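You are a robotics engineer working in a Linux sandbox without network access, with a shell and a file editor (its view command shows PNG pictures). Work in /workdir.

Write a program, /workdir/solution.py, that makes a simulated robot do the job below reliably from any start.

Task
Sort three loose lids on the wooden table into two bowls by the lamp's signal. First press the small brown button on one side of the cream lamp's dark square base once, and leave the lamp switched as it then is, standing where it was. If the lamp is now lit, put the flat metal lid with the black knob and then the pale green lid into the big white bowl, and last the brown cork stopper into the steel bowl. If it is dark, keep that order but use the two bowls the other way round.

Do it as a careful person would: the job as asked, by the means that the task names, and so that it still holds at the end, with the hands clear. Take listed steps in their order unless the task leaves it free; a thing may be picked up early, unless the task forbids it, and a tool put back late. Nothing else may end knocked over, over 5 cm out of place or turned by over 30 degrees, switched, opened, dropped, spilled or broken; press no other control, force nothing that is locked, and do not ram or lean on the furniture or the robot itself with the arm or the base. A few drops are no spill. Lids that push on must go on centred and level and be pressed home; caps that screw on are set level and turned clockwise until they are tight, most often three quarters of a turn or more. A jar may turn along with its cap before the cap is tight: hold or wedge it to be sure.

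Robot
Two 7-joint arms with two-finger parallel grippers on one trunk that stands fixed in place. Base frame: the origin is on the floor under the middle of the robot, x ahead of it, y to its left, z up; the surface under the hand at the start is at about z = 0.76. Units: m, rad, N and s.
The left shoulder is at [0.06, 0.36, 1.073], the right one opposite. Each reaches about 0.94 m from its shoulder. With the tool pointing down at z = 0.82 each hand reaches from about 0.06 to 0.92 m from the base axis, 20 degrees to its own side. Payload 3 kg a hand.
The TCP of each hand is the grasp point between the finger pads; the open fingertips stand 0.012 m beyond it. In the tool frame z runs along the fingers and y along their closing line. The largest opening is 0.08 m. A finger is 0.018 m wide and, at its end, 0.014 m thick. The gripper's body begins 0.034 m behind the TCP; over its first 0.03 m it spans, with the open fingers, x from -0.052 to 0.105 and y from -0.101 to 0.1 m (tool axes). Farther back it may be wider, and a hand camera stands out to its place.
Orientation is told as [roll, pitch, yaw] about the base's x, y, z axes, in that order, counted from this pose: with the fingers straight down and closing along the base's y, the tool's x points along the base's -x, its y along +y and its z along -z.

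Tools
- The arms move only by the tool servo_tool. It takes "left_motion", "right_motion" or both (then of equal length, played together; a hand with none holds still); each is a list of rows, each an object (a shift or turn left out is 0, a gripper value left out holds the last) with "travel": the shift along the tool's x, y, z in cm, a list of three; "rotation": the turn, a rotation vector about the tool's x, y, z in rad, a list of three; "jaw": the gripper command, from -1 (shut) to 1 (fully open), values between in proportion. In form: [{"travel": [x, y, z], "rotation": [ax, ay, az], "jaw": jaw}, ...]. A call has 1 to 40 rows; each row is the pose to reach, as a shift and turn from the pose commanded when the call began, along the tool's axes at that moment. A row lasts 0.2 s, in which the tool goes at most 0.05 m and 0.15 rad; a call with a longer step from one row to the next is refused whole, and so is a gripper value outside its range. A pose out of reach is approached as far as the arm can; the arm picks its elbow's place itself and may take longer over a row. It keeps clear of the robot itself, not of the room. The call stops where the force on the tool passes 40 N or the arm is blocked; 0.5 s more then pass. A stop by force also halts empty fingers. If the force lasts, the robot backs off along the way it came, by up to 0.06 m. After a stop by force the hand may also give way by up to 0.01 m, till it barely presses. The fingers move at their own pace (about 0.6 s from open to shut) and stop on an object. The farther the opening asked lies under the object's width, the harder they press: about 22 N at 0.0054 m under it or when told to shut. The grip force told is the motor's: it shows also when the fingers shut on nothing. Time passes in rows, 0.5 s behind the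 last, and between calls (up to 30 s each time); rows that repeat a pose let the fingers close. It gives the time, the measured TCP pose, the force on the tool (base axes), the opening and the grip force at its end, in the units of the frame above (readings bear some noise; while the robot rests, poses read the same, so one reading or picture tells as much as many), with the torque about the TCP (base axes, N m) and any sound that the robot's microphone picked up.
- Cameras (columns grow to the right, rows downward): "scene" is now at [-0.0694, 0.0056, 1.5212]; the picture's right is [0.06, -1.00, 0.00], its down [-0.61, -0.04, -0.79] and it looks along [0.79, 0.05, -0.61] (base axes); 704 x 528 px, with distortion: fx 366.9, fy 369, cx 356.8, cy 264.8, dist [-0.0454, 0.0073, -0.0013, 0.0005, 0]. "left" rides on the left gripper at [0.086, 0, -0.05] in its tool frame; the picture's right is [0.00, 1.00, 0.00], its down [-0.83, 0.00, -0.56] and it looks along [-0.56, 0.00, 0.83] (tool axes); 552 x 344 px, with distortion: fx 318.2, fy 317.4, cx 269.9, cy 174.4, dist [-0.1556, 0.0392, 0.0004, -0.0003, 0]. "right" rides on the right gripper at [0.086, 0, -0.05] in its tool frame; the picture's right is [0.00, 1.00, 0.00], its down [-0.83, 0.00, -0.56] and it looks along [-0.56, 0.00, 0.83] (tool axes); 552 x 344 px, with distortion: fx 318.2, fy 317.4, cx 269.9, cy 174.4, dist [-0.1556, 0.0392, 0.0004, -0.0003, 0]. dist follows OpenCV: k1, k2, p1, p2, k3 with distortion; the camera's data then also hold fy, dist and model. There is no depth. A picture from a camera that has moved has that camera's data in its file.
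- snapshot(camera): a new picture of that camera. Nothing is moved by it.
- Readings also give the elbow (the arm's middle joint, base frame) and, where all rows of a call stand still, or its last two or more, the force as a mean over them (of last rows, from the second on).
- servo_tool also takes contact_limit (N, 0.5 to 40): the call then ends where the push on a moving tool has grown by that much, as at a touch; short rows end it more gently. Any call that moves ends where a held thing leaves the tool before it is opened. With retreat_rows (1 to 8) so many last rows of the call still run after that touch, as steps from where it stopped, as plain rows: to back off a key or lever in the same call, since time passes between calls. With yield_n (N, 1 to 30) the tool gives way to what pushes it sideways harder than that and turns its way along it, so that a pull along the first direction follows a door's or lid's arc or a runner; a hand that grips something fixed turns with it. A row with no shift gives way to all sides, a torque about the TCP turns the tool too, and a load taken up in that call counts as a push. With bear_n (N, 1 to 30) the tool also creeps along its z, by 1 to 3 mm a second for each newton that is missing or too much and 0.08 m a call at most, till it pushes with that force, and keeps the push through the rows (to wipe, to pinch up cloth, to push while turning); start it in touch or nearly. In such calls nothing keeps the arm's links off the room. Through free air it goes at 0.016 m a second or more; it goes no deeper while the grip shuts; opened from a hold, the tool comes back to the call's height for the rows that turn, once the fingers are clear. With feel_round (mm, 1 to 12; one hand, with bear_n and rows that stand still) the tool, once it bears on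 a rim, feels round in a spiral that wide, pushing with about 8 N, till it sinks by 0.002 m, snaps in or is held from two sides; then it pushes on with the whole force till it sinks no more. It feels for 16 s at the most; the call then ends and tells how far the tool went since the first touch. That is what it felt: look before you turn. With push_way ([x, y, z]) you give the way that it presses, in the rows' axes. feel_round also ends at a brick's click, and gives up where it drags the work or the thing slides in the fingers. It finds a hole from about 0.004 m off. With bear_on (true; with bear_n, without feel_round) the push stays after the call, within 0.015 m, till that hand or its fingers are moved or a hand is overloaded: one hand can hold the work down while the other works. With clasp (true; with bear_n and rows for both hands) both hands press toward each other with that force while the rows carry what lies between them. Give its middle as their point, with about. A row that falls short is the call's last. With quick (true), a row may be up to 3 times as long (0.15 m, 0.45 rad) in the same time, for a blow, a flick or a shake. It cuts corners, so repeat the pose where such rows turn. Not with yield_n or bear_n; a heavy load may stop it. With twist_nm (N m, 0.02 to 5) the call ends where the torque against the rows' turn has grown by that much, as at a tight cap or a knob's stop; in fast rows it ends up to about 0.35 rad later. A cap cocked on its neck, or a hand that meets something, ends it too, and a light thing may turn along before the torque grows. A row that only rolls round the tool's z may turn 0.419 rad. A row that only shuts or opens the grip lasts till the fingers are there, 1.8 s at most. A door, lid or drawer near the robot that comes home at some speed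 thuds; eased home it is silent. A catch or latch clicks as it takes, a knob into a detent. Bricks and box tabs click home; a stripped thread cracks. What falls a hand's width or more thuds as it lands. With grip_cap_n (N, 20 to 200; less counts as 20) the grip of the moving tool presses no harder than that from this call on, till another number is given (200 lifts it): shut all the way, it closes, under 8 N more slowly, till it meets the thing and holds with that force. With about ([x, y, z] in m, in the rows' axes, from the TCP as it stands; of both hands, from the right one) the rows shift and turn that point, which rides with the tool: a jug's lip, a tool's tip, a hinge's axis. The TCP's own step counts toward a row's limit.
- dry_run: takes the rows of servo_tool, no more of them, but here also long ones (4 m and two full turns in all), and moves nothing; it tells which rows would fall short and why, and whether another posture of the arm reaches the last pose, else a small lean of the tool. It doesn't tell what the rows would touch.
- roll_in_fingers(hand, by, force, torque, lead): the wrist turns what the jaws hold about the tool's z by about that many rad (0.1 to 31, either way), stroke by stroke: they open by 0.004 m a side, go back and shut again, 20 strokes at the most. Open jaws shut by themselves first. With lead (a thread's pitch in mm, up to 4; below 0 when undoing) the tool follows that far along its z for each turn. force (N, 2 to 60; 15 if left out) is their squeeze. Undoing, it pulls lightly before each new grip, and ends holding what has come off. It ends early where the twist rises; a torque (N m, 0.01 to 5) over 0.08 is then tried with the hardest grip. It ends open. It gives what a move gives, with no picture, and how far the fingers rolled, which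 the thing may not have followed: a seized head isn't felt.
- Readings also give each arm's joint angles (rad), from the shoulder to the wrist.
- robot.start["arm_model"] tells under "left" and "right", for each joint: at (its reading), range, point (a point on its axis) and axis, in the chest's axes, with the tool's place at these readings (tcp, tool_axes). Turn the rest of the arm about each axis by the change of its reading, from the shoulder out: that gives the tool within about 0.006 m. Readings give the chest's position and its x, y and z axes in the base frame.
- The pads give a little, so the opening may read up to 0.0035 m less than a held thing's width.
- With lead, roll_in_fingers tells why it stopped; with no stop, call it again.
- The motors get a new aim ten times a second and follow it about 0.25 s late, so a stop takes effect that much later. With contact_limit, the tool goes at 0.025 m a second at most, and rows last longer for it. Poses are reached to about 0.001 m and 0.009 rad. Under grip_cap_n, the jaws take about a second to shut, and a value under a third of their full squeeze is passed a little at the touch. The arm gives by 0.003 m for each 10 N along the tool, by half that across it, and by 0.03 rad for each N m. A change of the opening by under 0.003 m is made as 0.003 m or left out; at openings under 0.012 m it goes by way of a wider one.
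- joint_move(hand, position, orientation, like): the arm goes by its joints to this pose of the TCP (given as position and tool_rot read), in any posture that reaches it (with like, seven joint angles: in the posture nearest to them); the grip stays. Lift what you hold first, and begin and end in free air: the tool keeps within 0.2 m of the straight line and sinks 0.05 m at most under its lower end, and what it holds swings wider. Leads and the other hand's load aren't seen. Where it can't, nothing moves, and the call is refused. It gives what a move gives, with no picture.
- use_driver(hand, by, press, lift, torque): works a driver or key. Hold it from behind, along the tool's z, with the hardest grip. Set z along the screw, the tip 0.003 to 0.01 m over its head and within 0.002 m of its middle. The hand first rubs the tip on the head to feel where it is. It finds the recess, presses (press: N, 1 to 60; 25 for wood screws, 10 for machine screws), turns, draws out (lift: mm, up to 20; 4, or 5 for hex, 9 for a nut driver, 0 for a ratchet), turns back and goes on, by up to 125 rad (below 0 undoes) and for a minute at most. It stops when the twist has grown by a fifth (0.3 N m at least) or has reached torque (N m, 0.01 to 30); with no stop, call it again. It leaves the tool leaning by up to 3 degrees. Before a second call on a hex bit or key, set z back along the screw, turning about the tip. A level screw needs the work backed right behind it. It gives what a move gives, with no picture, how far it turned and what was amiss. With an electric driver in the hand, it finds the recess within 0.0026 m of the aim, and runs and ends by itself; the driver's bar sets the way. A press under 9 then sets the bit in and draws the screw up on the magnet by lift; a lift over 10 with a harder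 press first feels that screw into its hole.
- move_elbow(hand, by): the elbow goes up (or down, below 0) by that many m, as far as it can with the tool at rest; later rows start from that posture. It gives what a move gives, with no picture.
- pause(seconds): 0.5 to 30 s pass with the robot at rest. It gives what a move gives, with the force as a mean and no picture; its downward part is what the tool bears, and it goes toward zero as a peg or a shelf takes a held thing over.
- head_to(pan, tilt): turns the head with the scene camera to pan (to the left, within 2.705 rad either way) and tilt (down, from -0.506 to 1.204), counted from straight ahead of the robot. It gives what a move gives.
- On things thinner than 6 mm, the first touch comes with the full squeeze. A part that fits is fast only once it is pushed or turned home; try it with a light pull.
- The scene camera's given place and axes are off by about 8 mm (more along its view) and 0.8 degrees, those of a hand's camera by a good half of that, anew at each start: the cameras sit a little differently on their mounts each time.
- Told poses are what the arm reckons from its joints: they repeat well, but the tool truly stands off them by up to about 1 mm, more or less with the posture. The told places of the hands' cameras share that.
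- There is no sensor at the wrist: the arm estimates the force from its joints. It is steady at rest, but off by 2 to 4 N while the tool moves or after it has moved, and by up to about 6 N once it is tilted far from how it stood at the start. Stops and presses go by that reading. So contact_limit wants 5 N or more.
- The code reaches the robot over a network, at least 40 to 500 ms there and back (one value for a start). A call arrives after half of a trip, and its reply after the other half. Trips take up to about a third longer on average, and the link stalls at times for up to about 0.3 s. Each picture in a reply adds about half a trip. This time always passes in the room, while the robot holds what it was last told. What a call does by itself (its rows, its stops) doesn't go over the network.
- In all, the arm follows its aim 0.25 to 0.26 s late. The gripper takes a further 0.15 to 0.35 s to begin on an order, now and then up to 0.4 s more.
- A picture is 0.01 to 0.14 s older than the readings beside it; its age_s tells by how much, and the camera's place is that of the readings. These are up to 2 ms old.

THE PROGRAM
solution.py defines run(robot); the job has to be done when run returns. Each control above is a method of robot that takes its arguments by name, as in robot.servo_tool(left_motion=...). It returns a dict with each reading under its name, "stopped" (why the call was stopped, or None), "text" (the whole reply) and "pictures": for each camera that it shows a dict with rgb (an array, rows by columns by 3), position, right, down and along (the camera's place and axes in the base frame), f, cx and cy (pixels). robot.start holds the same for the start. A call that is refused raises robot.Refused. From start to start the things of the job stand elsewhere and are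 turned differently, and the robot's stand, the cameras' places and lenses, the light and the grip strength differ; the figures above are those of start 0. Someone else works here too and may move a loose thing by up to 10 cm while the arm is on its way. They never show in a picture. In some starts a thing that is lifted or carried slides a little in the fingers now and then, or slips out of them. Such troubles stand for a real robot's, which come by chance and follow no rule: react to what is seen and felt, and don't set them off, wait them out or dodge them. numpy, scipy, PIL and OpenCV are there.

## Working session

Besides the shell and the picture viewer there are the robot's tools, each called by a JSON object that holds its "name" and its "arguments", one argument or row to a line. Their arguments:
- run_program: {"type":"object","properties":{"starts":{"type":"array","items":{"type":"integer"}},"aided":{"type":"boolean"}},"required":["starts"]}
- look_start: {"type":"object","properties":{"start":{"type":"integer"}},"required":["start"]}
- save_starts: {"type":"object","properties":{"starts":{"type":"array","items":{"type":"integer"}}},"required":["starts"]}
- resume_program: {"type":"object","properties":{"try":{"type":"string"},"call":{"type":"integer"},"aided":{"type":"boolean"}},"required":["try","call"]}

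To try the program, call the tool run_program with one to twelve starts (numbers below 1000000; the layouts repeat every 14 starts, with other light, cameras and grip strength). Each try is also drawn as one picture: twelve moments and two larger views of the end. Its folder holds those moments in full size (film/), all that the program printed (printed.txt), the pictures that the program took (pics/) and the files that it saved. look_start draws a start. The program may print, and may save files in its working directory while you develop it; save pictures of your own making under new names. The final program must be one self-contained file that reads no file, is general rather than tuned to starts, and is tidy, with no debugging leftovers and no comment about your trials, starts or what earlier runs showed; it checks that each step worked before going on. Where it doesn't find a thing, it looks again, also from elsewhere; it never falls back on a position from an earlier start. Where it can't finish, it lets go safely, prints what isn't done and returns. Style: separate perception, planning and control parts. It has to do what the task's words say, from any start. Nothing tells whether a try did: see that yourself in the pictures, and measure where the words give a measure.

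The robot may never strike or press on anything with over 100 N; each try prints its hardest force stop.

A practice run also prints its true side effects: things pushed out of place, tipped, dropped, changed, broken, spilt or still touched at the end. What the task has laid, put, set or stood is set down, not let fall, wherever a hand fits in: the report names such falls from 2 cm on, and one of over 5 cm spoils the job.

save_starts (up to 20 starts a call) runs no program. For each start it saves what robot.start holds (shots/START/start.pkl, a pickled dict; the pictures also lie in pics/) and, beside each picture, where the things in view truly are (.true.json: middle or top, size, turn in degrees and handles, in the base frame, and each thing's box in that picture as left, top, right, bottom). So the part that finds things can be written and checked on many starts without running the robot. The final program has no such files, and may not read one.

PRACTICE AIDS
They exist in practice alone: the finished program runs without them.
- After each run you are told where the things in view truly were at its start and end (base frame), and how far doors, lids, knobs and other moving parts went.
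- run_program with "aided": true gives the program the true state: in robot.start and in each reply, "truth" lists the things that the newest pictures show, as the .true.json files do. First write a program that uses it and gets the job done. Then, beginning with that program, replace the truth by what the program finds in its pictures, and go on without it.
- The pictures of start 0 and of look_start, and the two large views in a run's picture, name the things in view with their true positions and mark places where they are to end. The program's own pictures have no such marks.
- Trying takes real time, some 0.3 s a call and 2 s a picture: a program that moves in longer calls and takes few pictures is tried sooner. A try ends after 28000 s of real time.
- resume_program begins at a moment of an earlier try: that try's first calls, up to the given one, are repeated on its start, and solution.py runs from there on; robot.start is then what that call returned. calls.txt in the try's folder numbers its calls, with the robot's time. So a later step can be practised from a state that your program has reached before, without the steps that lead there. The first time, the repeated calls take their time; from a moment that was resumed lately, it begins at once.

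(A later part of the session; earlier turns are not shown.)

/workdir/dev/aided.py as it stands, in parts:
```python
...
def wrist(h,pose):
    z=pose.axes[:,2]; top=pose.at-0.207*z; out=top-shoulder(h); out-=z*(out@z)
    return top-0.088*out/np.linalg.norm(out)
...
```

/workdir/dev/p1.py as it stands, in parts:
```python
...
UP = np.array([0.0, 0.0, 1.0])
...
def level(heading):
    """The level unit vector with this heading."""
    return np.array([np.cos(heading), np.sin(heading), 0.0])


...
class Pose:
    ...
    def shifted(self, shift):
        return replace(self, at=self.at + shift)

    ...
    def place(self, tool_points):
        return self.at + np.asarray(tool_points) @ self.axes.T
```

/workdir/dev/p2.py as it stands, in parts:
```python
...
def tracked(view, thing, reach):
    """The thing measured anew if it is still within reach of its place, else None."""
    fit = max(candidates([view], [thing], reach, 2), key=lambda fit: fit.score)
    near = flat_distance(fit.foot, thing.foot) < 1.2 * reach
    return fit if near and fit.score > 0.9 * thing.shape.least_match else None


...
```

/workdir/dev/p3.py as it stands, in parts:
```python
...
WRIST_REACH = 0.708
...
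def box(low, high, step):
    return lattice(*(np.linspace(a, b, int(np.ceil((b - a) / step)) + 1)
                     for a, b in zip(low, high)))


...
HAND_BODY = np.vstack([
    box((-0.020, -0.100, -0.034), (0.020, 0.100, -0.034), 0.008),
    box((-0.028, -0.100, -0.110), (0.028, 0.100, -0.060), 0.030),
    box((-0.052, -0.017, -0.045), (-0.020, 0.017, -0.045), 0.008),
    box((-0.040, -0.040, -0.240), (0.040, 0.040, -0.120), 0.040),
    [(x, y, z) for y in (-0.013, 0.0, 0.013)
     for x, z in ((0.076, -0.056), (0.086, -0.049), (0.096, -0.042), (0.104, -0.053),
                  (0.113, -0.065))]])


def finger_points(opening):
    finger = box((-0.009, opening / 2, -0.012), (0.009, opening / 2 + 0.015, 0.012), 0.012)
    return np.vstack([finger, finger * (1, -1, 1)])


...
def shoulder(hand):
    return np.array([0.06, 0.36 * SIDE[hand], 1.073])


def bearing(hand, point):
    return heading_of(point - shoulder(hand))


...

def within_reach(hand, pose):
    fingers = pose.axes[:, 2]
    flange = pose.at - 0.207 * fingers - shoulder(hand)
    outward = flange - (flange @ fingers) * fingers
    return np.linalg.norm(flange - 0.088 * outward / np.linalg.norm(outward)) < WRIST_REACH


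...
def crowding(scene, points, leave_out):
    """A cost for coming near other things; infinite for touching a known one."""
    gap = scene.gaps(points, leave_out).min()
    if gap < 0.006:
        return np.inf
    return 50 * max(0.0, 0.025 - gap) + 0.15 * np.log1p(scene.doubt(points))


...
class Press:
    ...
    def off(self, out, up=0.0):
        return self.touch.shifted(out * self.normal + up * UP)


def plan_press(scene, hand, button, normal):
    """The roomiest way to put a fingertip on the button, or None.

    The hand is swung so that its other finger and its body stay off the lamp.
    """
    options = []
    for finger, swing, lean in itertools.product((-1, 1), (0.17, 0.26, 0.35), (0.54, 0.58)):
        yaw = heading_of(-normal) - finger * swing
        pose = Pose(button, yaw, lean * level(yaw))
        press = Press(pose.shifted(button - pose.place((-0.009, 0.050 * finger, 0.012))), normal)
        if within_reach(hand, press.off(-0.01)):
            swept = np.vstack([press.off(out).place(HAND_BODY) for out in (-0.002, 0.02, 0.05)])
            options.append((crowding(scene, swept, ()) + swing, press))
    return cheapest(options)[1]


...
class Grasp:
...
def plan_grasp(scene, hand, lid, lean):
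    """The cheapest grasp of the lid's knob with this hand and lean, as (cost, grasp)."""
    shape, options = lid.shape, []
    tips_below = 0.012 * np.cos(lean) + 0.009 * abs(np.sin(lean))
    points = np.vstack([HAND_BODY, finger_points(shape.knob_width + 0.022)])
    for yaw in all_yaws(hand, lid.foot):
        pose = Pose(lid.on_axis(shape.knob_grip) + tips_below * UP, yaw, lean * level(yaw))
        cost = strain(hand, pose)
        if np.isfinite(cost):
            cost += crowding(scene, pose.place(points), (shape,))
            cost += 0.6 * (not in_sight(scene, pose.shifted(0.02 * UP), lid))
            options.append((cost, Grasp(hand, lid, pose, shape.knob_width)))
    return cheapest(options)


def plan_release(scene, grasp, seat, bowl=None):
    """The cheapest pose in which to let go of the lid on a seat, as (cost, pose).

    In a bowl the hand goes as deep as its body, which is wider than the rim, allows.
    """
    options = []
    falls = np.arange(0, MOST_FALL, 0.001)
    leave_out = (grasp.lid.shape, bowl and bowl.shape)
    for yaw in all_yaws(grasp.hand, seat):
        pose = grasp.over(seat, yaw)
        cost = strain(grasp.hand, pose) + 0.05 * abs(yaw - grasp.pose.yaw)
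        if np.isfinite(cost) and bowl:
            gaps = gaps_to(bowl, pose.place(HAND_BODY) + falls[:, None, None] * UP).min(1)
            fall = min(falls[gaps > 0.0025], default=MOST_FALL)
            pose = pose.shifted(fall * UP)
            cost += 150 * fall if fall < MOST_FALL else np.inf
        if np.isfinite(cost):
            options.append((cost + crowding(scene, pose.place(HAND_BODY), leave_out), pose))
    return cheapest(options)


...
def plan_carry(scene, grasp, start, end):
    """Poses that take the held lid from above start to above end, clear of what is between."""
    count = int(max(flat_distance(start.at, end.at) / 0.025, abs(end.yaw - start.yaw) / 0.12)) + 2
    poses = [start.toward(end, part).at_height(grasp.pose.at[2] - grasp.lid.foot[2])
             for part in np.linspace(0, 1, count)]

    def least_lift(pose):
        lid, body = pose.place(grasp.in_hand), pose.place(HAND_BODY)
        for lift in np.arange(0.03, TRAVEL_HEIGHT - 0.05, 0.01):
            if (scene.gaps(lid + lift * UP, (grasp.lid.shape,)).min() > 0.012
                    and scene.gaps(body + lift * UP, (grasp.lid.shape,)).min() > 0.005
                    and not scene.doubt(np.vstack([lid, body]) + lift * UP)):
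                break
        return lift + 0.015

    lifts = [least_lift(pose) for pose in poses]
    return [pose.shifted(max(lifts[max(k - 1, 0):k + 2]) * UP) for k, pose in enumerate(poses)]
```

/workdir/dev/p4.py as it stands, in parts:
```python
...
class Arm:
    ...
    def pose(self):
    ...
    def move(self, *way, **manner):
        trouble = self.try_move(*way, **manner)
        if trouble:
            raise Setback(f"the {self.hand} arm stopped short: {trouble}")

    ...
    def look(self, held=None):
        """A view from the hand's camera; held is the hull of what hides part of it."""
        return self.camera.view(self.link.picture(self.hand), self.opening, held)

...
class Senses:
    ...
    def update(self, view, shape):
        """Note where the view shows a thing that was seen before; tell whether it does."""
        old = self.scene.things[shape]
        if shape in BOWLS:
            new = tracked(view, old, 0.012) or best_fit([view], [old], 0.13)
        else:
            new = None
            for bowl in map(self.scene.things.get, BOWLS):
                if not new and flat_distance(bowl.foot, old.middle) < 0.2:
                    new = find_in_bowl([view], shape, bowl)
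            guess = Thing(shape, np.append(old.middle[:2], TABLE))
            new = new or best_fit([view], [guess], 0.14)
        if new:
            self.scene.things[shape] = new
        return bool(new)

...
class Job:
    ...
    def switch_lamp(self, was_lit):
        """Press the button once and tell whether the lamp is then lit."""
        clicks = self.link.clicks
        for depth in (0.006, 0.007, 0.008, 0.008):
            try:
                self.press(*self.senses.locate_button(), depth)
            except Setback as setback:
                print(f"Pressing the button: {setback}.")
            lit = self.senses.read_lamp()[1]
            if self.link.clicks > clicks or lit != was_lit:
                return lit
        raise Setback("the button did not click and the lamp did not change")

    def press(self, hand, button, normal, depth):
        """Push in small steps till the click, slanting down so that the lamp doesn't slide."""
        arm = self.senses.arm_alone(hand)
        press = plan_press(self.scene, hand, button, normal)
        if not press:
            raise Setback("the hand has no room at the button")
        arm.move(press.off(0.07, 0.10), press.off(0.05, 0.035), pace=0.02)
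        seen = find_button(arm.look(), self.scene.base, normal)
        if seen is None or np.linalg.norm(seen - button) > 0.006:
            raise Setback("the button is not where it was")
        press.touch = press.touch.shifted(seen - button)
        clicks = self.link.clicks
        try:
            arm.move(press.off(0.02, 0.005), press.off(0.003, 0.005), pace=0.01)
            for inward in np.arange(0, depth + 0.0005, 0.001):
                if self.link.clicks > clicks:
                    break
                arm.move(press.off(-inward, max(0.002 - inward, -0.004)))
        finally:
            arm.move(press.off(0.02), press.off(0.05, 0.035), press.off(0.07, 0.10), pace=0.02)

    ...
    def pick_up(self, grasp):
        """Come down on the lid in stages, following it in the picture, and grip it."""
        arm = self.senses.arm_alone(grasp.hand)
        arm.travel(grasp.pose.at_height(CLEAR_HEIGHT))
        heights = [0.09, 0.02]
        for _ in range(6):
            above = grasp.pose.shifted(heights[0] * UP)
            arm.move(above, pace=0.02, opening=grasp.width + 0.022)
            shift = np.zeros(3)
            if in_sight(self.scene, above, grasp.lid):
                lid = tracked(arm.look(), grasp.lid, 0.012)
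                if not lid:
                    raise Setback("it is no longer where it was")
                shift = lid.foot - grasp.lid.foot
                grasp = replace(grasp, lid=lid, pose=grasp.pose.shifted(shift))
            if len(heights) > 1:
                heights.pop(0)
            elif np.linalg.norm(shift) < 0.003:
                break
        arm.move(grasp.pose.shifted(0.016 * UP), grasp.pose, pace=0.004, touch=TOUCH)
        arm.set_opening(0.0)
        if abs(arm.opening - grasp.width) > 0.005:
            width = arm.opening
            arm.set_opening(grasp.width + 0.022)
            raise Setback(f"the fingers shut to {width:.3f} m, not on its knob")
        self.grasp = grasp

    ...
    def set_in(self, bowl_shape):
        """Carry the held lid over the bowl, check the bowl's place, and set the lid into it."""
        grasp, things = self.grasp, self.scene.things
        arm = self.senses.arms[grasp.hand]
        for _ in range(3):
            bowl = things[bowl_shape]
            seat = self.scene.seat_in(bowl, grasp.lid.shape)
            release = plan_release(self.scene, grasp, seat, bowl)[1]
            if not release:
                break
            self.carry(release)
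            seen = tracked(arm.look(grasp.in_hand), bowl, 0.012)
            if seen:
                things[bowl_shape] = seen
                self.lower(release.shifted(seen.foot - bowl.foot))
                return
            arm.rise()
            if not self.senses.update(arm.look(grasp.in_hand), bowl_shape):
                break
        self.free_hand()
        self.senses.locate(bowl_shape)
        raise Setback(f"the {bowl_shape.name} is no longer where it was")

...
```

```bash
open('p3.py','w').write(s)
s=open('p4.py').read()
s=s.replace('''                    base = self.note_base(self.look_from(hand, pose), 0.02)
''','''                    view = self.look_from(hand, pose)
                    base = self.note_base(view, 0.02)
''').replace("find_button(self.arms[hand].look(), base, normal)","find_button(view, base, normal)")
open('p4.py','w').write(s)
E
cat > tail.py <<'E'


# ---- development logging
import builtins, pickle, sys, time
_LOG=open('log.txt','w'); _SH=[]; _T={}
def _log(*a): builtins.print(*a,file=_LOG,flush=True)
def print(*a): builtins.print(*a); _log('PRINT',*a)
def _stack():
    f=sys._getframe(2); n=[]
    while f and f.f_code.co_name not in('do','run'): n.append(f.f_code.co_name); f=f.f_back
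    return '/'.join(x for x in n[::-1] if x not in('call','play','try_move','move','picture','look','<listcomp>','<genexpr>','put_into','w','_try'))
_call=Link.call
def call(self,control,**kw):
    r=_call(self,control,**kw)
    t=r.get('truth') or []; t=t if isinstance(t,list) else t['things']
    for o in t:
        old=_T.get(o['name'])
        if old and np.linalg.norm(np.subtract(old['centre'],o['centre']))>0.0015: _log('   TRUE moved',o['name'],old['centre'],'->',o['centre'],'tilt',o.get('tilt'))
        _T[o['name']]=o
    if control=='snapshot':
        c=kw['camera']; _SH.append(dict(tag=_stack(),cam=c,pic=r['pictures'][c],all=dict(_T),read={k:v for k,v in self.readings.items() if k not in('pictures','truth','text')})); _log('SNAP',len(_SH)-1,c,_stack())
    if r.get('heard'): _log('   HEARD',r['heard'])
    if control=='servo_tool':
        h='left' if 'left_motion' in kw else 'right'
        _log(h[0],'t',r['time'],_stack(),np.round(r[h+'_position'],4).tolist(),r[h+'_wrist_force'],r[h+'_gripper_width'],r[h+'_finger_force'],'STOP '+r['stopped'][:150] if r['stopped'] else '')
    return r
Link.call=call
def _show(x):
    if isinstance(x,Thing): return f'{x.shape.name} {np.round(x.foot,4).tolist()} tilt {np.degrees(np.arccos(min(1,x.axis[2]))):.0f} score {x.score:.2f}'
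    if isinstance(x,Pose): return f'at {np.round(x.at,4).tolist()} yaw {np.degrees(x.yaw):.0f} lean {np.degrees(x.lean@level(x.yaw)):.0f}'
    if isinstance(x,Grasp): return x.hand+' '+_show(x.pose)
    if isinstance(x,Press): return _show(x.touch)
    if isinstance(x,tuple): return ' | '.join(map(_show,x))
    if isinstance(x,list): return str([round(float(p.at[2]-TABLE),2) for p in x])
    return str(np.round(x,4) if isinstance(x,(np.ndarray,float)) else x)
def _wrap(n):
    f=globals()[n]
    def w(*a,**k):
        t=time.process_time(); r=f(*a,**k)
        if sys._getframe(1).f_code.co_name!='plan_move': _log('  ',n,sys._getframe(1).f_code.co_name,_show(r),'cpu %.1f'%(time.process_time()-t))
        return r
    globals()[n]=w
for _n in 'best_fit tracked find_base find_button is_lit plan_press plan_transfer plan_release plan_carry'.split(): _wrap(_n)
_run=run; _init=Job.__init__; _J=[]
def _jinit(s,r): _init(s,r); _J.append(s)
Job.__init__=_jinit
def run(robot):
    try: _run(robot)
    finally: pickle.dump(dict(shots=_SH,cams={h:vars(a.camera) for h,a in _J[0].senses.arms.items()}),open('rec.pkl','wb'))
E
cat > build.sh <<'E'
#!/bin/bash
cd /workdir/dev; cat p1.py p2.py p2b.py p3.py p4.py "$@" > ../solution.py; python3 -m py_compile ../solution.py && wc -l ../solution.py; rm -rf ../__pycache__
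E
chmod +x build.sh; ./build.sh tail.py
sed -i "s#open('/workdir/dev/p2b.py').read())#open('/workdir/dev/p2b.py').read()+open('/workdir/dev/p3.py').read())#" util.py
cat > t8.py <<'E'
from util import *
import time
def show(p): return f'z{(p.at[2]-TABLE)*1e3:.0f} yaw{np.degrees(p.yaw):.0f} lean{np.degrees(p.lean@level(p.yaw)):.0f}'
for r in AIDED:
    S,C,st=load(r); ss=[s for s in S if s['tag']=='over']; s=ss[-1]
    line=r[4:]
    for bowls in (BOWLS,BOWLS[::-1]):
        sc=Scene({sh:true(s,n) for n,sh in NAME.items()}); sc.base=Base(sc.things[SHADE].foot,0)
        sc.ground=[(v,open_ground(v,list(sc.things.values())[:5])) for v in (x['view']() for x in ss)]
        if bowls==BOWLS:
            p=plan_press(sc,'left',sc.base.foot+[-.08,-.04,.022],-level(0)); line+=' P '+(show(p.touch)+' gap%.0f'%(1e3*sc.gaps(p.off(-.002).place(HAND_BODY)).min()) if p else 'NONE')
        line+='\n    '
        for sh,b in zip(LIDS,(bowls[0],bowls[0],bowls[1])):
            t=time.time(); bowl=sc.things[b]; g,spot=plan_transfer(sc,sc.things[sh],bowl); t=time.time()-t
            seat=sc.seat_in(bowl,sh)
            if not g: line+=' NONE |'
            elif spot is not None: line+=f' RELAY {spot.round(2)} t{t:.0f}|'
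            else:
                c,p=plan_release(sc,g,seat,bowl); way=plan_carry(sc,g,g.pose,p)
                line+=f' {g.hand[0]} {show(g.pose)}>{np.degrees(p.yaw):.0f} fall{(p.at[2]-g.over(seat,p.yaw).at[2])*1e3:.0f} gap{1e3*sc.gaps(p.place(HAND_BODY),(sh,b)).min():.0f} h{max(w.at[2] for w in way)-TABLE:.2f}|'
            sc.things[sh]=Thing(sh,seat)
    print(line)
E
time python3 t8.py
```

```text
1376 ../solution.py
start0 P z27 yaw20 lean33 gap14
     l z21 yaw-58 lean0>-67 fall14 gap40 h0.15| r z34 yaw16 lean16>12 fall0 gap37 h0.16| r z51 yaw150 lean-30>163 fall0 gap214 h0.19|
     r z24 yaw206 lean-30>175 fall9 gap72 h0.15| r z34 yaw184 lean-30>163 fall0 gap54 h0.16| r z50 yaw-42 lean16>12 fall0 gap37 h0.18|
start1 P z27 yaw-10 lean33 gap15
     l z21 yaw-34 lean0>-47 fall14 gap60 h0.15| l z33 yaw-31 lean8>-35 fall0 gap34 h0.16| r z51 yaw130 lean-36>194 fall0 gap206 h0.19|
     r z24 yaw224 lean-42>194 fall21 gap76 h0.15| r z34 yaw157 lean-36>194 fall0 gap50 h0.16| RELAY [ 0.66 -0.08  0.76] t1|
start2 P z27 yaw-10 lean33 gap12
     r z21 yaw37 lean0>-12 fall14 gap59 h0.15| r z31 yaw7 lean0>24 fall0 gap63 h0.16| r z50 yaw28 lean16>8 fall0 gap197 h0.19|
     r z24 yaw49 lean16>56 fall0 gap61 h0.15| r z34 yaw-5 lean16>-4 fall0 gap61 h0.16| r z48 yaw40 lean0>36 fall0 gap75 h0.18|
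start3 P z27 yaw-10 lean33 gap11
     l z21 yaw-76 lean0>-49 fall14 gap61 h0.15| r z31 yaw3 lean0>-2 fall0 gap44 h0.16| r z49 yaw-37 lean8>-8 fall0 gap215 h0.18|
     r z23 yaw25 lean8>-8 fall0 gap69 h0.15| r z33 yaw3 lean8>4 fall0 gap64 h0.16| r z48 yaw-37 lean0>-14 fall0 gap43 h0.18|
start4 P z27 yaw20 lean33 gap14
     r z21 yaw95 lean0>83 fall14 gap123 h0.15| r z31 yaw25 lean0>71 fall0 gap66 h0.16| r z49 yaw-34 lean8>-8 fall0 gap233 h0.18|
     r z23 yaw35 lean8>4 fall0 gap80 h0.15| r z33 yaw13 lean8>4 fall0 gap64 h0.16| r z48 yaw-22 lean0>-13 fall0 gap91 h0.18|
start5 P z27 yaw-10 lean33 gap15
     r z21 yaw15 lean0>18 fall14 gap35 h0.15| r z31 yaw11 lean0>30 fall0 gap41 h0.16| r z49 yaw-8 lean8>1 fall0 gap206 h0.18|
     r z23 yaw-9 lean8>13 fall0 gap27 h0.15| r z33 yaw11 lean8>13 fall0 gap44 h0.16| r z48 yaw-8 lean0>30 fall0 gap41 h0.18|
start6 P z27 yaw-10 lean33 gap15
     r z23 yaw69 lean8>18 fall16 gap38 h0.15| r z31 yaw86 lean0>30 fall0 gap41 h0.16| r z48 yaw-19 lean0>-19 fall0 gap295 h0.18|
     r z24 yaw69 lean16>-19 fall0 gap31 h0.16| r z31 yaw86 lean0>53 fall0 gap59 h0.16| r z48 yaw-19 lean0>18 fall0 gap35 h0.18|
start7 P z27 yaw-10 lean33 gap15
     l z21 yaw59 lean0>24 fall14 gap37 h0.15| r z34 yaw182 lean-24>213 fall0 gap57 h0.16| r z49 yaw27 lean8>4 fall0 gap206 h0.18|
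     r z24 yaw74 lean16>52 fall0 gap39 h0.15| r z33 yaw-10 lean8>4 fall0 gap33 h0.16| r z49 yaw27 lean8>33 fall0 gap50 h0.18|
start8 P z27 yaw-10 lean33 gap15
     l z21 yaw-186 lean0>-60 fall14 gap44 h0.15| l z34 yaw-194 lean-16>-156 fall0 gap47 h0.16| r z49 yaw-34 lean8>4 fall0 gap206 h0.18|
     r z23 yaw26 lean8>-8 fall0 gap88 h0.15| r z33 yaw-6 lean8>4 fall0 gap64 h0.16| r z50 yaw146 lean-16>213 fall0 gap57 h0.19|
start9 P z27 yaw-10 lean33 gap15
     r z21 yaw4 lean0>30 fall14 gap41 h0.15| r z31 yaw47 lean0>30 fall0 gap41 h0.16| r z49 yaw-56 lean8>1 fall0 gap206 h0.18|
     r z23 yaw4 lean8>-23 fall0 gap70 h0.15| r z33 yaw47 lean8>1 fall0 gap64 h0.16| r z48 yaw-68 lean0>42 fall0 gap54 h0.18|
start10 P z27 yaw-10 lean33 gap15
     l z21 yaw-0 lean0>16 fall14 gap35 h0.15| r z34 yaw199 lean-24>180 fall0 gap39 h0.16| r z50 yaw47 lean16>8 fall0 gap205 h0.19|
     r z24 yaw9 lean16>-28 fall0 gap59 h0.15| r z34 yaw19 lean16>8 fall0 gap61 h0.16| l z50 yaw-191 lean-16>-176 fall0 gap38 h0.19|
start11 P z27 yaw20 lean33 gap14
     r z21 yaw118 lean0>83 fall14 gap122 h0.15| r z31 yaw14 lean0>-1 fall0 gap66 h0.16| r z49 yaw-36 lean8>4 fall0 gap222 h0.18|
     r z23 yaw34 lean8>4 fall0 gap80 h0.15| r z33 yaw14 lean8>4 fall0 gap64 h0.16| r z48 yaw-36 lean0>-25 fall0 gap84 h0.16|
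start12 P z27 yaw-10 lean33 gap15
     l z21 yaw-165 lean0>-60 fall14 gap44 h0.15| r z34 yaw193 lean-16>201 fall0 gap44 h0.16| r z49 yaw160 lean-8>132 fall0 gap268 h0.17|
     r z21 yaw189 lean0>12 fall0 gap40 h0.15| r z31 yaw-71 lean0>-36 fall0 gap51 h0.16| r z50 yaw160 lean-16>213 fall0 gap57 h0.19|
start13 P z27 yaw-10 lean33 gap15
     l z21 yaw-186 lean0>-34 fall14 gap45 h0.15| r z34 yaw11 lean16>31 fall0 gap55 h0.16| r z51 yaw126 lean-24>172 fall0 gap199 h0.19|
     r z24 yaw167 lean-30>160 fall9 gap38 h0.15| r z34 yaw155 lean-24>172 fall0 gap41 h0.16| r z50 yaw-6 lean16>31 fall0 gap55 h0.19|
real	0m44.813s
user	0m44.354s
sys	0m0.334s
```

```bash
cd /workdir/dev && python3 - <<'E'
s=open('p3.py').read()
s=s.replace('''    lifts = [least_lift(pose) for pose in poses]
    return [pose.shifted(max(lifts[max(k - 1, 0):k + 2]) * UP) for k, pose in enumerate(poses)]
''','''    lifts = [least_lift(pose) for pose in poses]
    return [pose.shifted(max(lifts[:k + 2]) * UP) for k, pose in enumerate(poses)]
''')
s=s.replace('''def within_reach(hand, pose):
    fingers = pose.axes[:, 2]
    flange = pose.at - 0.207 * fingers - shoulder(hand)
    outward = flange - (flange @ fingers) * fingers
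    return np.linalg.norm(flange - 0.088 * outward / np.linalg.norm(outward)) < WRIST_REACH
''','''def wrist(hand, pose):
    fingers = pose.axes[:, 2]
    flange = pose.at - 0.207 * fingers
    inward = np.cross(fingers, np.cross(shoulder(hand) - flange, fingers))
    return flange + 0.088 * inward / np.linalg.norm(inward)


def within_reach(hand, pose):
    return np.linalg.norm(wrist(hand, pose) - shoulder(hand)) < WRIST_REACH


def arm_points(hand, pose):
    """Points on the hand's body and on the underside of the forearm at its lowest."""
    inward = -level(bearing(hand, pose.at))
    axes = np.array([inward, np.cross(UP, inward), UP])
    return np.vstack([pose.place(HAND_BODY), wrist(hand, pose) + FOREARM @ axes])
''')
s=s.replace('''                  (0.113, -0.065))]])
''','''                  (0.113, -0.065))]])
FOREARM = box((-0.05, -0.09, -0.05), (0.22, 0.09, -0.05), 0.045)
''')
s=s.replace('''            swept = np.vstack([press.off(out).place(HAND_BODY) for out in (-0.002, 0.02, 0.05)])''','''            swept = np.vstack([arm_points(hand, press.off(out)) for out in (-0.002, 0.05)])''')
s=s.replace('''    points = np.vstack([HAND_BODY, finger_points(shape.knob_width + 0.022)])
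''','''    fingers = finger_points(shape.knob_width + 0.022)
''').replace('''            cost += crowding(scene, pose.place(points), (shape,))
''','''            points = np.vstack([arm_points(hand, pose), pose.place(fingers)])
            cost += crowding(scene, points, (shape,))
''').replace('''            options.append((cost + crowding(scene, pose.place(HAND_BODY), leave_out), pose))
''','''            options.append((cost + crowding(scene, arm_points(grasp.hand, pose), leave_out), pose))
''').replace("pose.place(grasp.in_hand), pose.place(HAND_BODY)","pose.place(grasp.in_hand), arm_points(grasp.hand, pose)")
open('p3.py','w').write(s)
E
./build.sh tail.py; wc -l p*.py
```

```text
1389 ../solution.py
  175 p1.py
  302 p2.py
   82 p2b.py
  329 p3.py
  452 p4.py
 1340 total
```

{"name": "run_program", "arguments": {
  "starts": [10,5],
  "aided": true
}}

```text
start 10: the program ran to its end; ended at 209 s after 96 calls; force stops 0; side effects: none; picture: runs/009_start10/film.png
truly, at the start (base frame, m): night lamp button middle [0.642, 0.29, 0.782], slid to -0.0 (shut 0.0, open 0.002); phin lid middle [0.581, -0.022, 0.769], turned -4.0 degrees; noodle bowl middle [0.72, 0.12, 0.796], turned 0.0 degrees; teapot lid middle [0.679, -0.143, 0.777], turned -154.0 degrees; flask cork middle [0.618, -0.248, 0.785], turned 96.0 degrees; steel weighing bowl middle [0.87, -0.25, 0.786], turned 3.0 degrees; rechargeable night lamp middle [0.72, 0.33, 0.887], turned -90.0 degrees
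truly, at the end (base frame, m): night lamp button middle [0.642, 0.29, 0.782], slid to -0.0 (shut 0.0, open 0.002); phin lid middle [0.719, 0.119, 0.773], turned 173.0 degrees; noodle bowl middle [0.72, 0.12, 0.796], turned 0.0 degrees; teapot lid middle [0.731, 0.128, 0.796], turned -162.0 degrees; flask cork middle [0.87, -0.251, 0.789], turned 93.0 degrees; steel weighing bowl middle [0.87, -0.25, 0.786], turned 3.0 degrees
truly, parts that move: night lamp button slides from 0 (shut) to 2 (open) mm: -0 at the start, -0 to 0.9 on the way, -0 at the end; citrus press lever turns from 0 (shut) to 80 (open) degrees: 0 at the start, 0 to 0 on the way, 0 at the end; sealer arm turns from 0 (shut) to 20 (open) degrees: -0 at the start, -0 to -0 on the way, -0 at the end
The lamp is now lit.
Moving the metal lid: it is no longer where it was.
The metal lid is in the white bowl.
The green lid is in the white bowl.
The cork stopper is in the steel bowl.
The job is done.

start 5: the program ran to its end; ended at 205 s after 88 calls; force stops 0; side effects: none; picture: runs/009_start5/film.png
truly, at the start (base frame, m): night lamp button middle [0.642, 0.19, 0.782], slid to -0.0 (shut 0.0, open 0.002); phin lid middle [0.568, -0.096, 0.769], turned -81.0 degrees; noodle bowl middle [0.72, 0.02, 0.796], turned 0.0 degrees; teapot lid middle [0.699, -0.234, 0.777], turned -82.0 degrees; flask cork middle [0.815, -0.471, 0.785], turned -105.0 degrees; steel weighing bowl middle [0.87, -0.35, 0.786], turned 3.0 degrees; rechargeable night lamp middle [0.72, 0.23, 0.887], turned -90.0 degrees
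truly, at the end (base frame, m): night lamp button middle [0.642, 0.19, 0.782], slid to -0.0 (shut 0.0, open 0.002); phin lid middle [0.719, 0.022, 0.773], turned -151.0 degrees; noodle bowl middle [0.72, 0.02, 0.796], turned 0.0 degrees; teapot lid middle [0.731, 0.012, 0.796], turned -101.0 degrees; flask cork middle [0.87, -0.35, 0.789], turned -83.0 degrees; steel weighing bowl middle [0.87, -0.35, 0.786], turned 3.0 degrees
truly, parts that move: night lamp button slides from 0 (shut) to 2 (open) mm: -0 at the start, -0 to 1.1 on the way, -0 at the end; citrus press lever turns from 0 (shut) to 80 (open) degrees: 0 at the start, 0 to 0 on the way, 0 at the end; sealer arm turns from 0 (shut) to 20 (open) degrees: -0 at the start, -0 to -0 on the way, -0 at the end; sealer time dial turns from 0 (shut) to 180 (open) degrees: 0 at the start, 0 to 0 on the way, 0 at the end
The lamp is now lit.
The metal lid is in the white bowl.
The green lid is in the white bowl.
The cork stopper is in the steel bowl.
The job is done.
```

```bash
cd /workdir && grep -v -E "travel|rise|SNAP|best_fit" runs/009_start10/log.txt | cut -c1-150 | head -70
```

```text
   is_lit read_lamp False cpu 0.0
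   find_base note_base Base(foot=array([0.71751523, 0.32741987, 0.76      ]), heading=np.float64(-0.000552643541490324)) cpu 0.4
   find_base note_base Base(foot=array([0.72107852, 0.32869788, 0.76      ]), heading=np.float64(1.5659530425989192)) cpu 0.2
   find_button locate_button [0.6409 0.2891 0.7815] cpu 0.0
   plan_press press at [0.6183, 0.2423, 0.7866] yaw -10 lean 33 cpu 0.0
l t 45.1 switch_lamp/press [0.5676, 0.2429, 0.8219] [-0.7, 1.5, 1.2] 0.08 0.1 
   find_button press [0.6409 0.2891 0.781 ] cpu 0.0
   TRUE moved lime half [0.857, -0.077, 0.774] -> [0.857, -0.123, 0.774] tilt 0
   TRUE moved bird chilli [1.057, 0.246, 0.768] -> [1.058, 0.232, 0.768] tilt 0
l t 47.5 switch_lamp/press [0.6148, 0.2419, 0.7906] [-2.3, 2.6, -0.6] 0.08 0.0 
   TRUE moved lime half [0.857, -0.123, 0.774] -> [0.857, -0.077, 0.774] tilt 0
   TRUE moved lime half [0.857, -0.077, 0.774] -> [0.857, -0.123, 0.774] tilt 0
   TRUE moved bird chilli [1.058, 0.232, 0.768] -> [1.057, 0.246, 0.768] tilt 0
   TRUE moved bird chilli [1.057, 0.246, 0.768] -> [1.058, 0.232, 0.768] tilt 0
   HEARD click
l t 48.5 switch_lamp/press [0.6184, 0.2421, 0.7899] [-5.7, 1.4, 3.0] 0.08 0.0 
l t 51.2 switch_lamp/press [0.5493, 0.2437, 0.8845] [-0.6, 1.2, -0.4] 0.08 0.1 
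   is_lit read_lamp True cpu 0.0
PRINT The lamp is now lit.
   TRUE moved lime half [0.857, -0.123, 0.774] -> [0.857, -0.077, 0.774] tilt 0
   TRUE moved lime half [0.857, -0.077, 0.774] -> [0.857, -0.123, 0.774] tilt 0
   TRUE moved lime half [0.857, -0.123, 0.774] -> [0.857, -0.077, 0.774] tilt 0
   TRUE moved lime half [0.857, -0.077, 0.774] -> [0.857, -0.123, 0.774] tilt 0
   tracked update white bowl [0.7187, 0.1141, 0.76] tilt 0 score 1.07 cpu 0.1
   plan_transfer put_into left at [0.579, -0.0263, 0.7815] yaw -181 lean 0 | None cpu 0.7
   TRUE moved lime half [0.857, -0.123, 0.774] -> [0.857, -0.077, 0.774] tilt 0
   TRUE moved lime half [0.857, -0.077, 0.774] -> [0.857, -0.123, 0.774] tilt 0
   TRUE moved lime half [0.857, -0.123, 0.774] -> [0.896, -0.1, 0.774] tilt 0
   TRUE moved lime half [0.896, -0.1, 0.774] -> [0.857, -0.077, 0.774] tilt 0
   TRUE moved lime half [0.857, -0.077, 0.774] -> [0.857, -0.123, 0.774] tilt 0
   TRUE moved lime half [0.857, -0.123, 0.774] -> [0.896, -0.1, 0.774] tilt 0
l t 79.5 pick_up [0.5787, -0.0265, 0.8715] [-0.1, -1.5, 1.8] 0.0346 0.0 
   TRUE moved lime half [0.896, -0.1, 0.774] -> [0.857, -0.077, 0.774] tilt 0
   TRUE moved lime half [0.857, -0.077, 0.774] -> [0.857, -0.123, 0.774] tilt 0
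   TRUE moved lime half [0.857, -0.123, 0.774] -> [0.896, -0.1, 0.774] tilt 0
   tracked pick_up metal lid [0.5814, -0.0216, 0.76] tilt 0 score 1.12 cpu 0.1
   TRUE moved phin lid [0.581, -0.022, 0.769] -> [0.561, -0.084, 0.769] tilt 0
   TRUE moved lime half [0.896, -0.1, 0.774] -> [0.857, -0.077, 0.774] tilt 0
   TRUE moved lime half [0.857, -0.077, 0.774] -> [0.857, -0.123, 0.774] tilt 0
   TRUE moved lime half [0.857, -0.123, 0.774] -> [0.896, -0.1, 0.774] tilt 0
l t 81.5 pick_up [0.581, -0.0215, 0.8012] [-1.3, -0.6, 1.9] 0.0346 0.1 
   TRUE moved lime half [0.896, -0.1, 0.774] -> [0.857, -0.077, 0.774] tilt 0
   TRUE moved lime half [0.857, -0.077, 0.774] -> [0.857, -0.123, 0.774] tilt 0
   TRUE moved lime half [0.857, -0.123, 0.774] -> [0.896, -0.1, 0.774] tilt 0
   tracked pick_up None cpu 0.1
PRINT Moving the metal lid: it is no longer where it was.
   TRUE moved lime half [0.896, -0.1, 0.774] -> [0.857, -0.077, 0.774] tilt 0
   TRUE moved lime half [0.857, -0.077, 0.774] -> [0.857, -0.123, 0.774] tilt 0
   TRUE moved lime half [0.857, -0.123, 0.774] -> [0.896, -0.1, 0.774] tilt 0
   TRUE moved lime half [0.896, -0.1, 0.774] -> [0.857, -0.077, 0.774] tilt 0
   tracked update white bowl [0.7178, 0.117, 0.76] tilt 0 score 1.18 cpu 0.1
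   tracked update steel bowl [0.8659, -0.2512, 0.76] tilt 0 score 1.01 cpu 0.1
   plan_transfer put_into left at [0.5586, -0.0845, 0.7815] yaw -174 lean 0 | None cpu 0.6
   TRUE moved lime half [0.857, -0.077, 0.774] -> [0.857, -0.123, 0.774] tilt 0
   TRUE moved lime half [0.857, -0.123, 0.774] -> [0.896, -0.1, 0.774] tilt 0
   TRUE moved lime half [0.896, -0.1, 0.774] -> [0.857, -0.077, 0.774] tilt 0
   TRUE moved lime half [0.857, -0.077, 0.774] -> [0.857, -0.123, 0.774] tilt 0
   TRUE moved lime half [0.857, -0.123, 0.774] -> [0.896, -0.1, 0.774] tilt 0
l t 99.4 pick_up [0.5582, -0.0842, 0.8715] [-1.2, -0.6, 2.0] 0.0346 0.0 
   TRUE moved lime half [0.896, -0.1, 0.774] -> [0.857, -0.077, 0.774] tilt 0
   TRUE moved lime half [0.857, -0.077, 0.774] -> [0.857, -0.123, 0.774] tilt 0
   TRUE moved lime half [0.857, -0.123, 0.774] -> [0.896, -0.1, 0.774] tilt 0
   tracked pick_up metal lid [0.5617, -0.0829, 0.76] tilt 0 score 1.07 cpu 0.1
   TRUE moved lime half [0.896, -0.1, 0.774] -> [0.857, -0.077, 0.774] tilt 0
   TRUE moved lime half [0.857, -0.077, 0.774] -> [0.857, -0.123, 0.774] tilt 0
   TRUE moved lime half [0.857, -0.123, 0.774] -> [0.896, -0.1, 0.774] tilt 0
l t 101.3 pick_up [0.562, -0.0833, 0.8019] [-1.1, 0.2, 1.7] 0.0346 0.1 
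   TRUE moved lime half [0.896, -0.1, 0.774] -> [0.857, -0.077, 0.774] tilt 0
   TRUE moved lime half [0.857, -0.077, 0.774] -> [0.857, -0.123, 0.774] tilt 0
   TRUE moved lime half [0.857, -0.123, 0.774] -> [0.896, -0.1, 0.774] tilt 0
```

View /workdir/runs/009_start10/film.png

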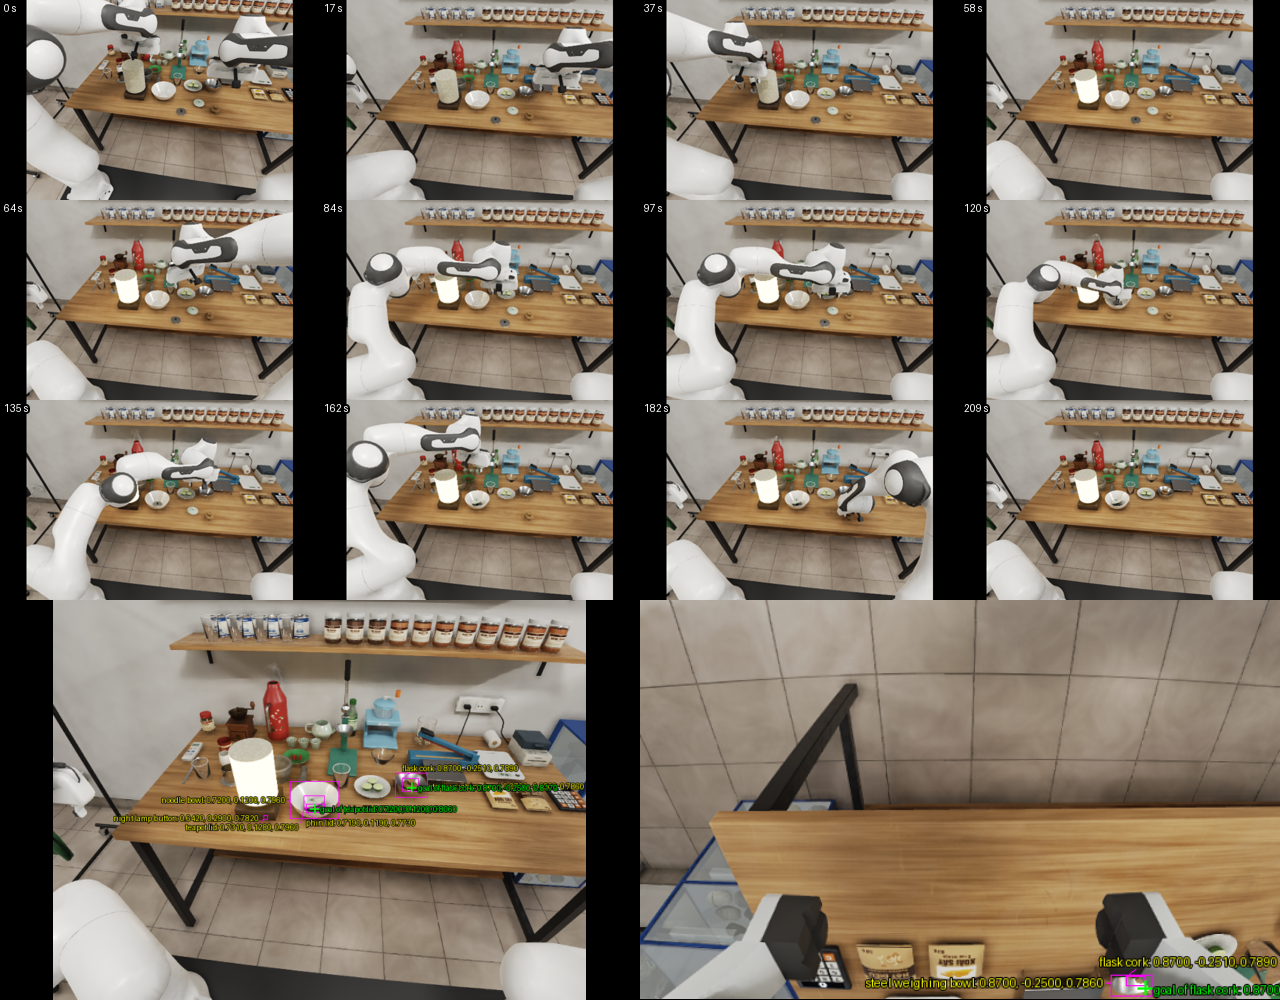

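```bash
cd /workdir/dev && python3 - <<'E'
s=open('p4.py').read()
s=s.replace('''            arm.move(press.off(0.02, 0.005), press.off(0.003, 0.005), pace=0.01)
            for inward in np.arange(0, depth + 0.0005, 0.001):
                if self.link.clicks > clicks:
                    break
                arm.move(press.off(-inward, max(0.002 - inward, -0.004)))
''','''            arm.move(press.off(0.02, 0.005), press.off(0.006, 0.005), pace=0.005)
            for out in np.arange(0.003, -depth, -0.0013):
                clicked = self.link.clicks > clicks
                arm.move(press.off(out, max(out, -0.004)))
                if clicked:
                    break
''').replace("for depth in (0.006, 0.007, 0.008, 0.008):","for depth in (0.005, 0.0065, 0.008):").replace('"""Push in small steps till the click, slanting down so that the lamp doesn\'t slide."""','"""Push in small steps to one past the click, slanting down so the lamp won\'t slide."""')
s=s.replace("tracked(arm.look(), grasp.lid, 0.012)","tracked(arm.look(), grasp.lid, 0.015)").replace("bowl, 0.012)","bowl, 0.015)").replace("old, 0.012)","old, 0.015)")
open('p4.py','w').write(s)
s=open('tail.py').read()
s=s.replace("        if old and np","        if old and o['name'] not in('lime half','bird chilli') and 'cup' not in o['name'] and np")
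open('tail.py','w').write(s)
E
./build.sh tail.py
```

```text
1390 ../solution.py
```

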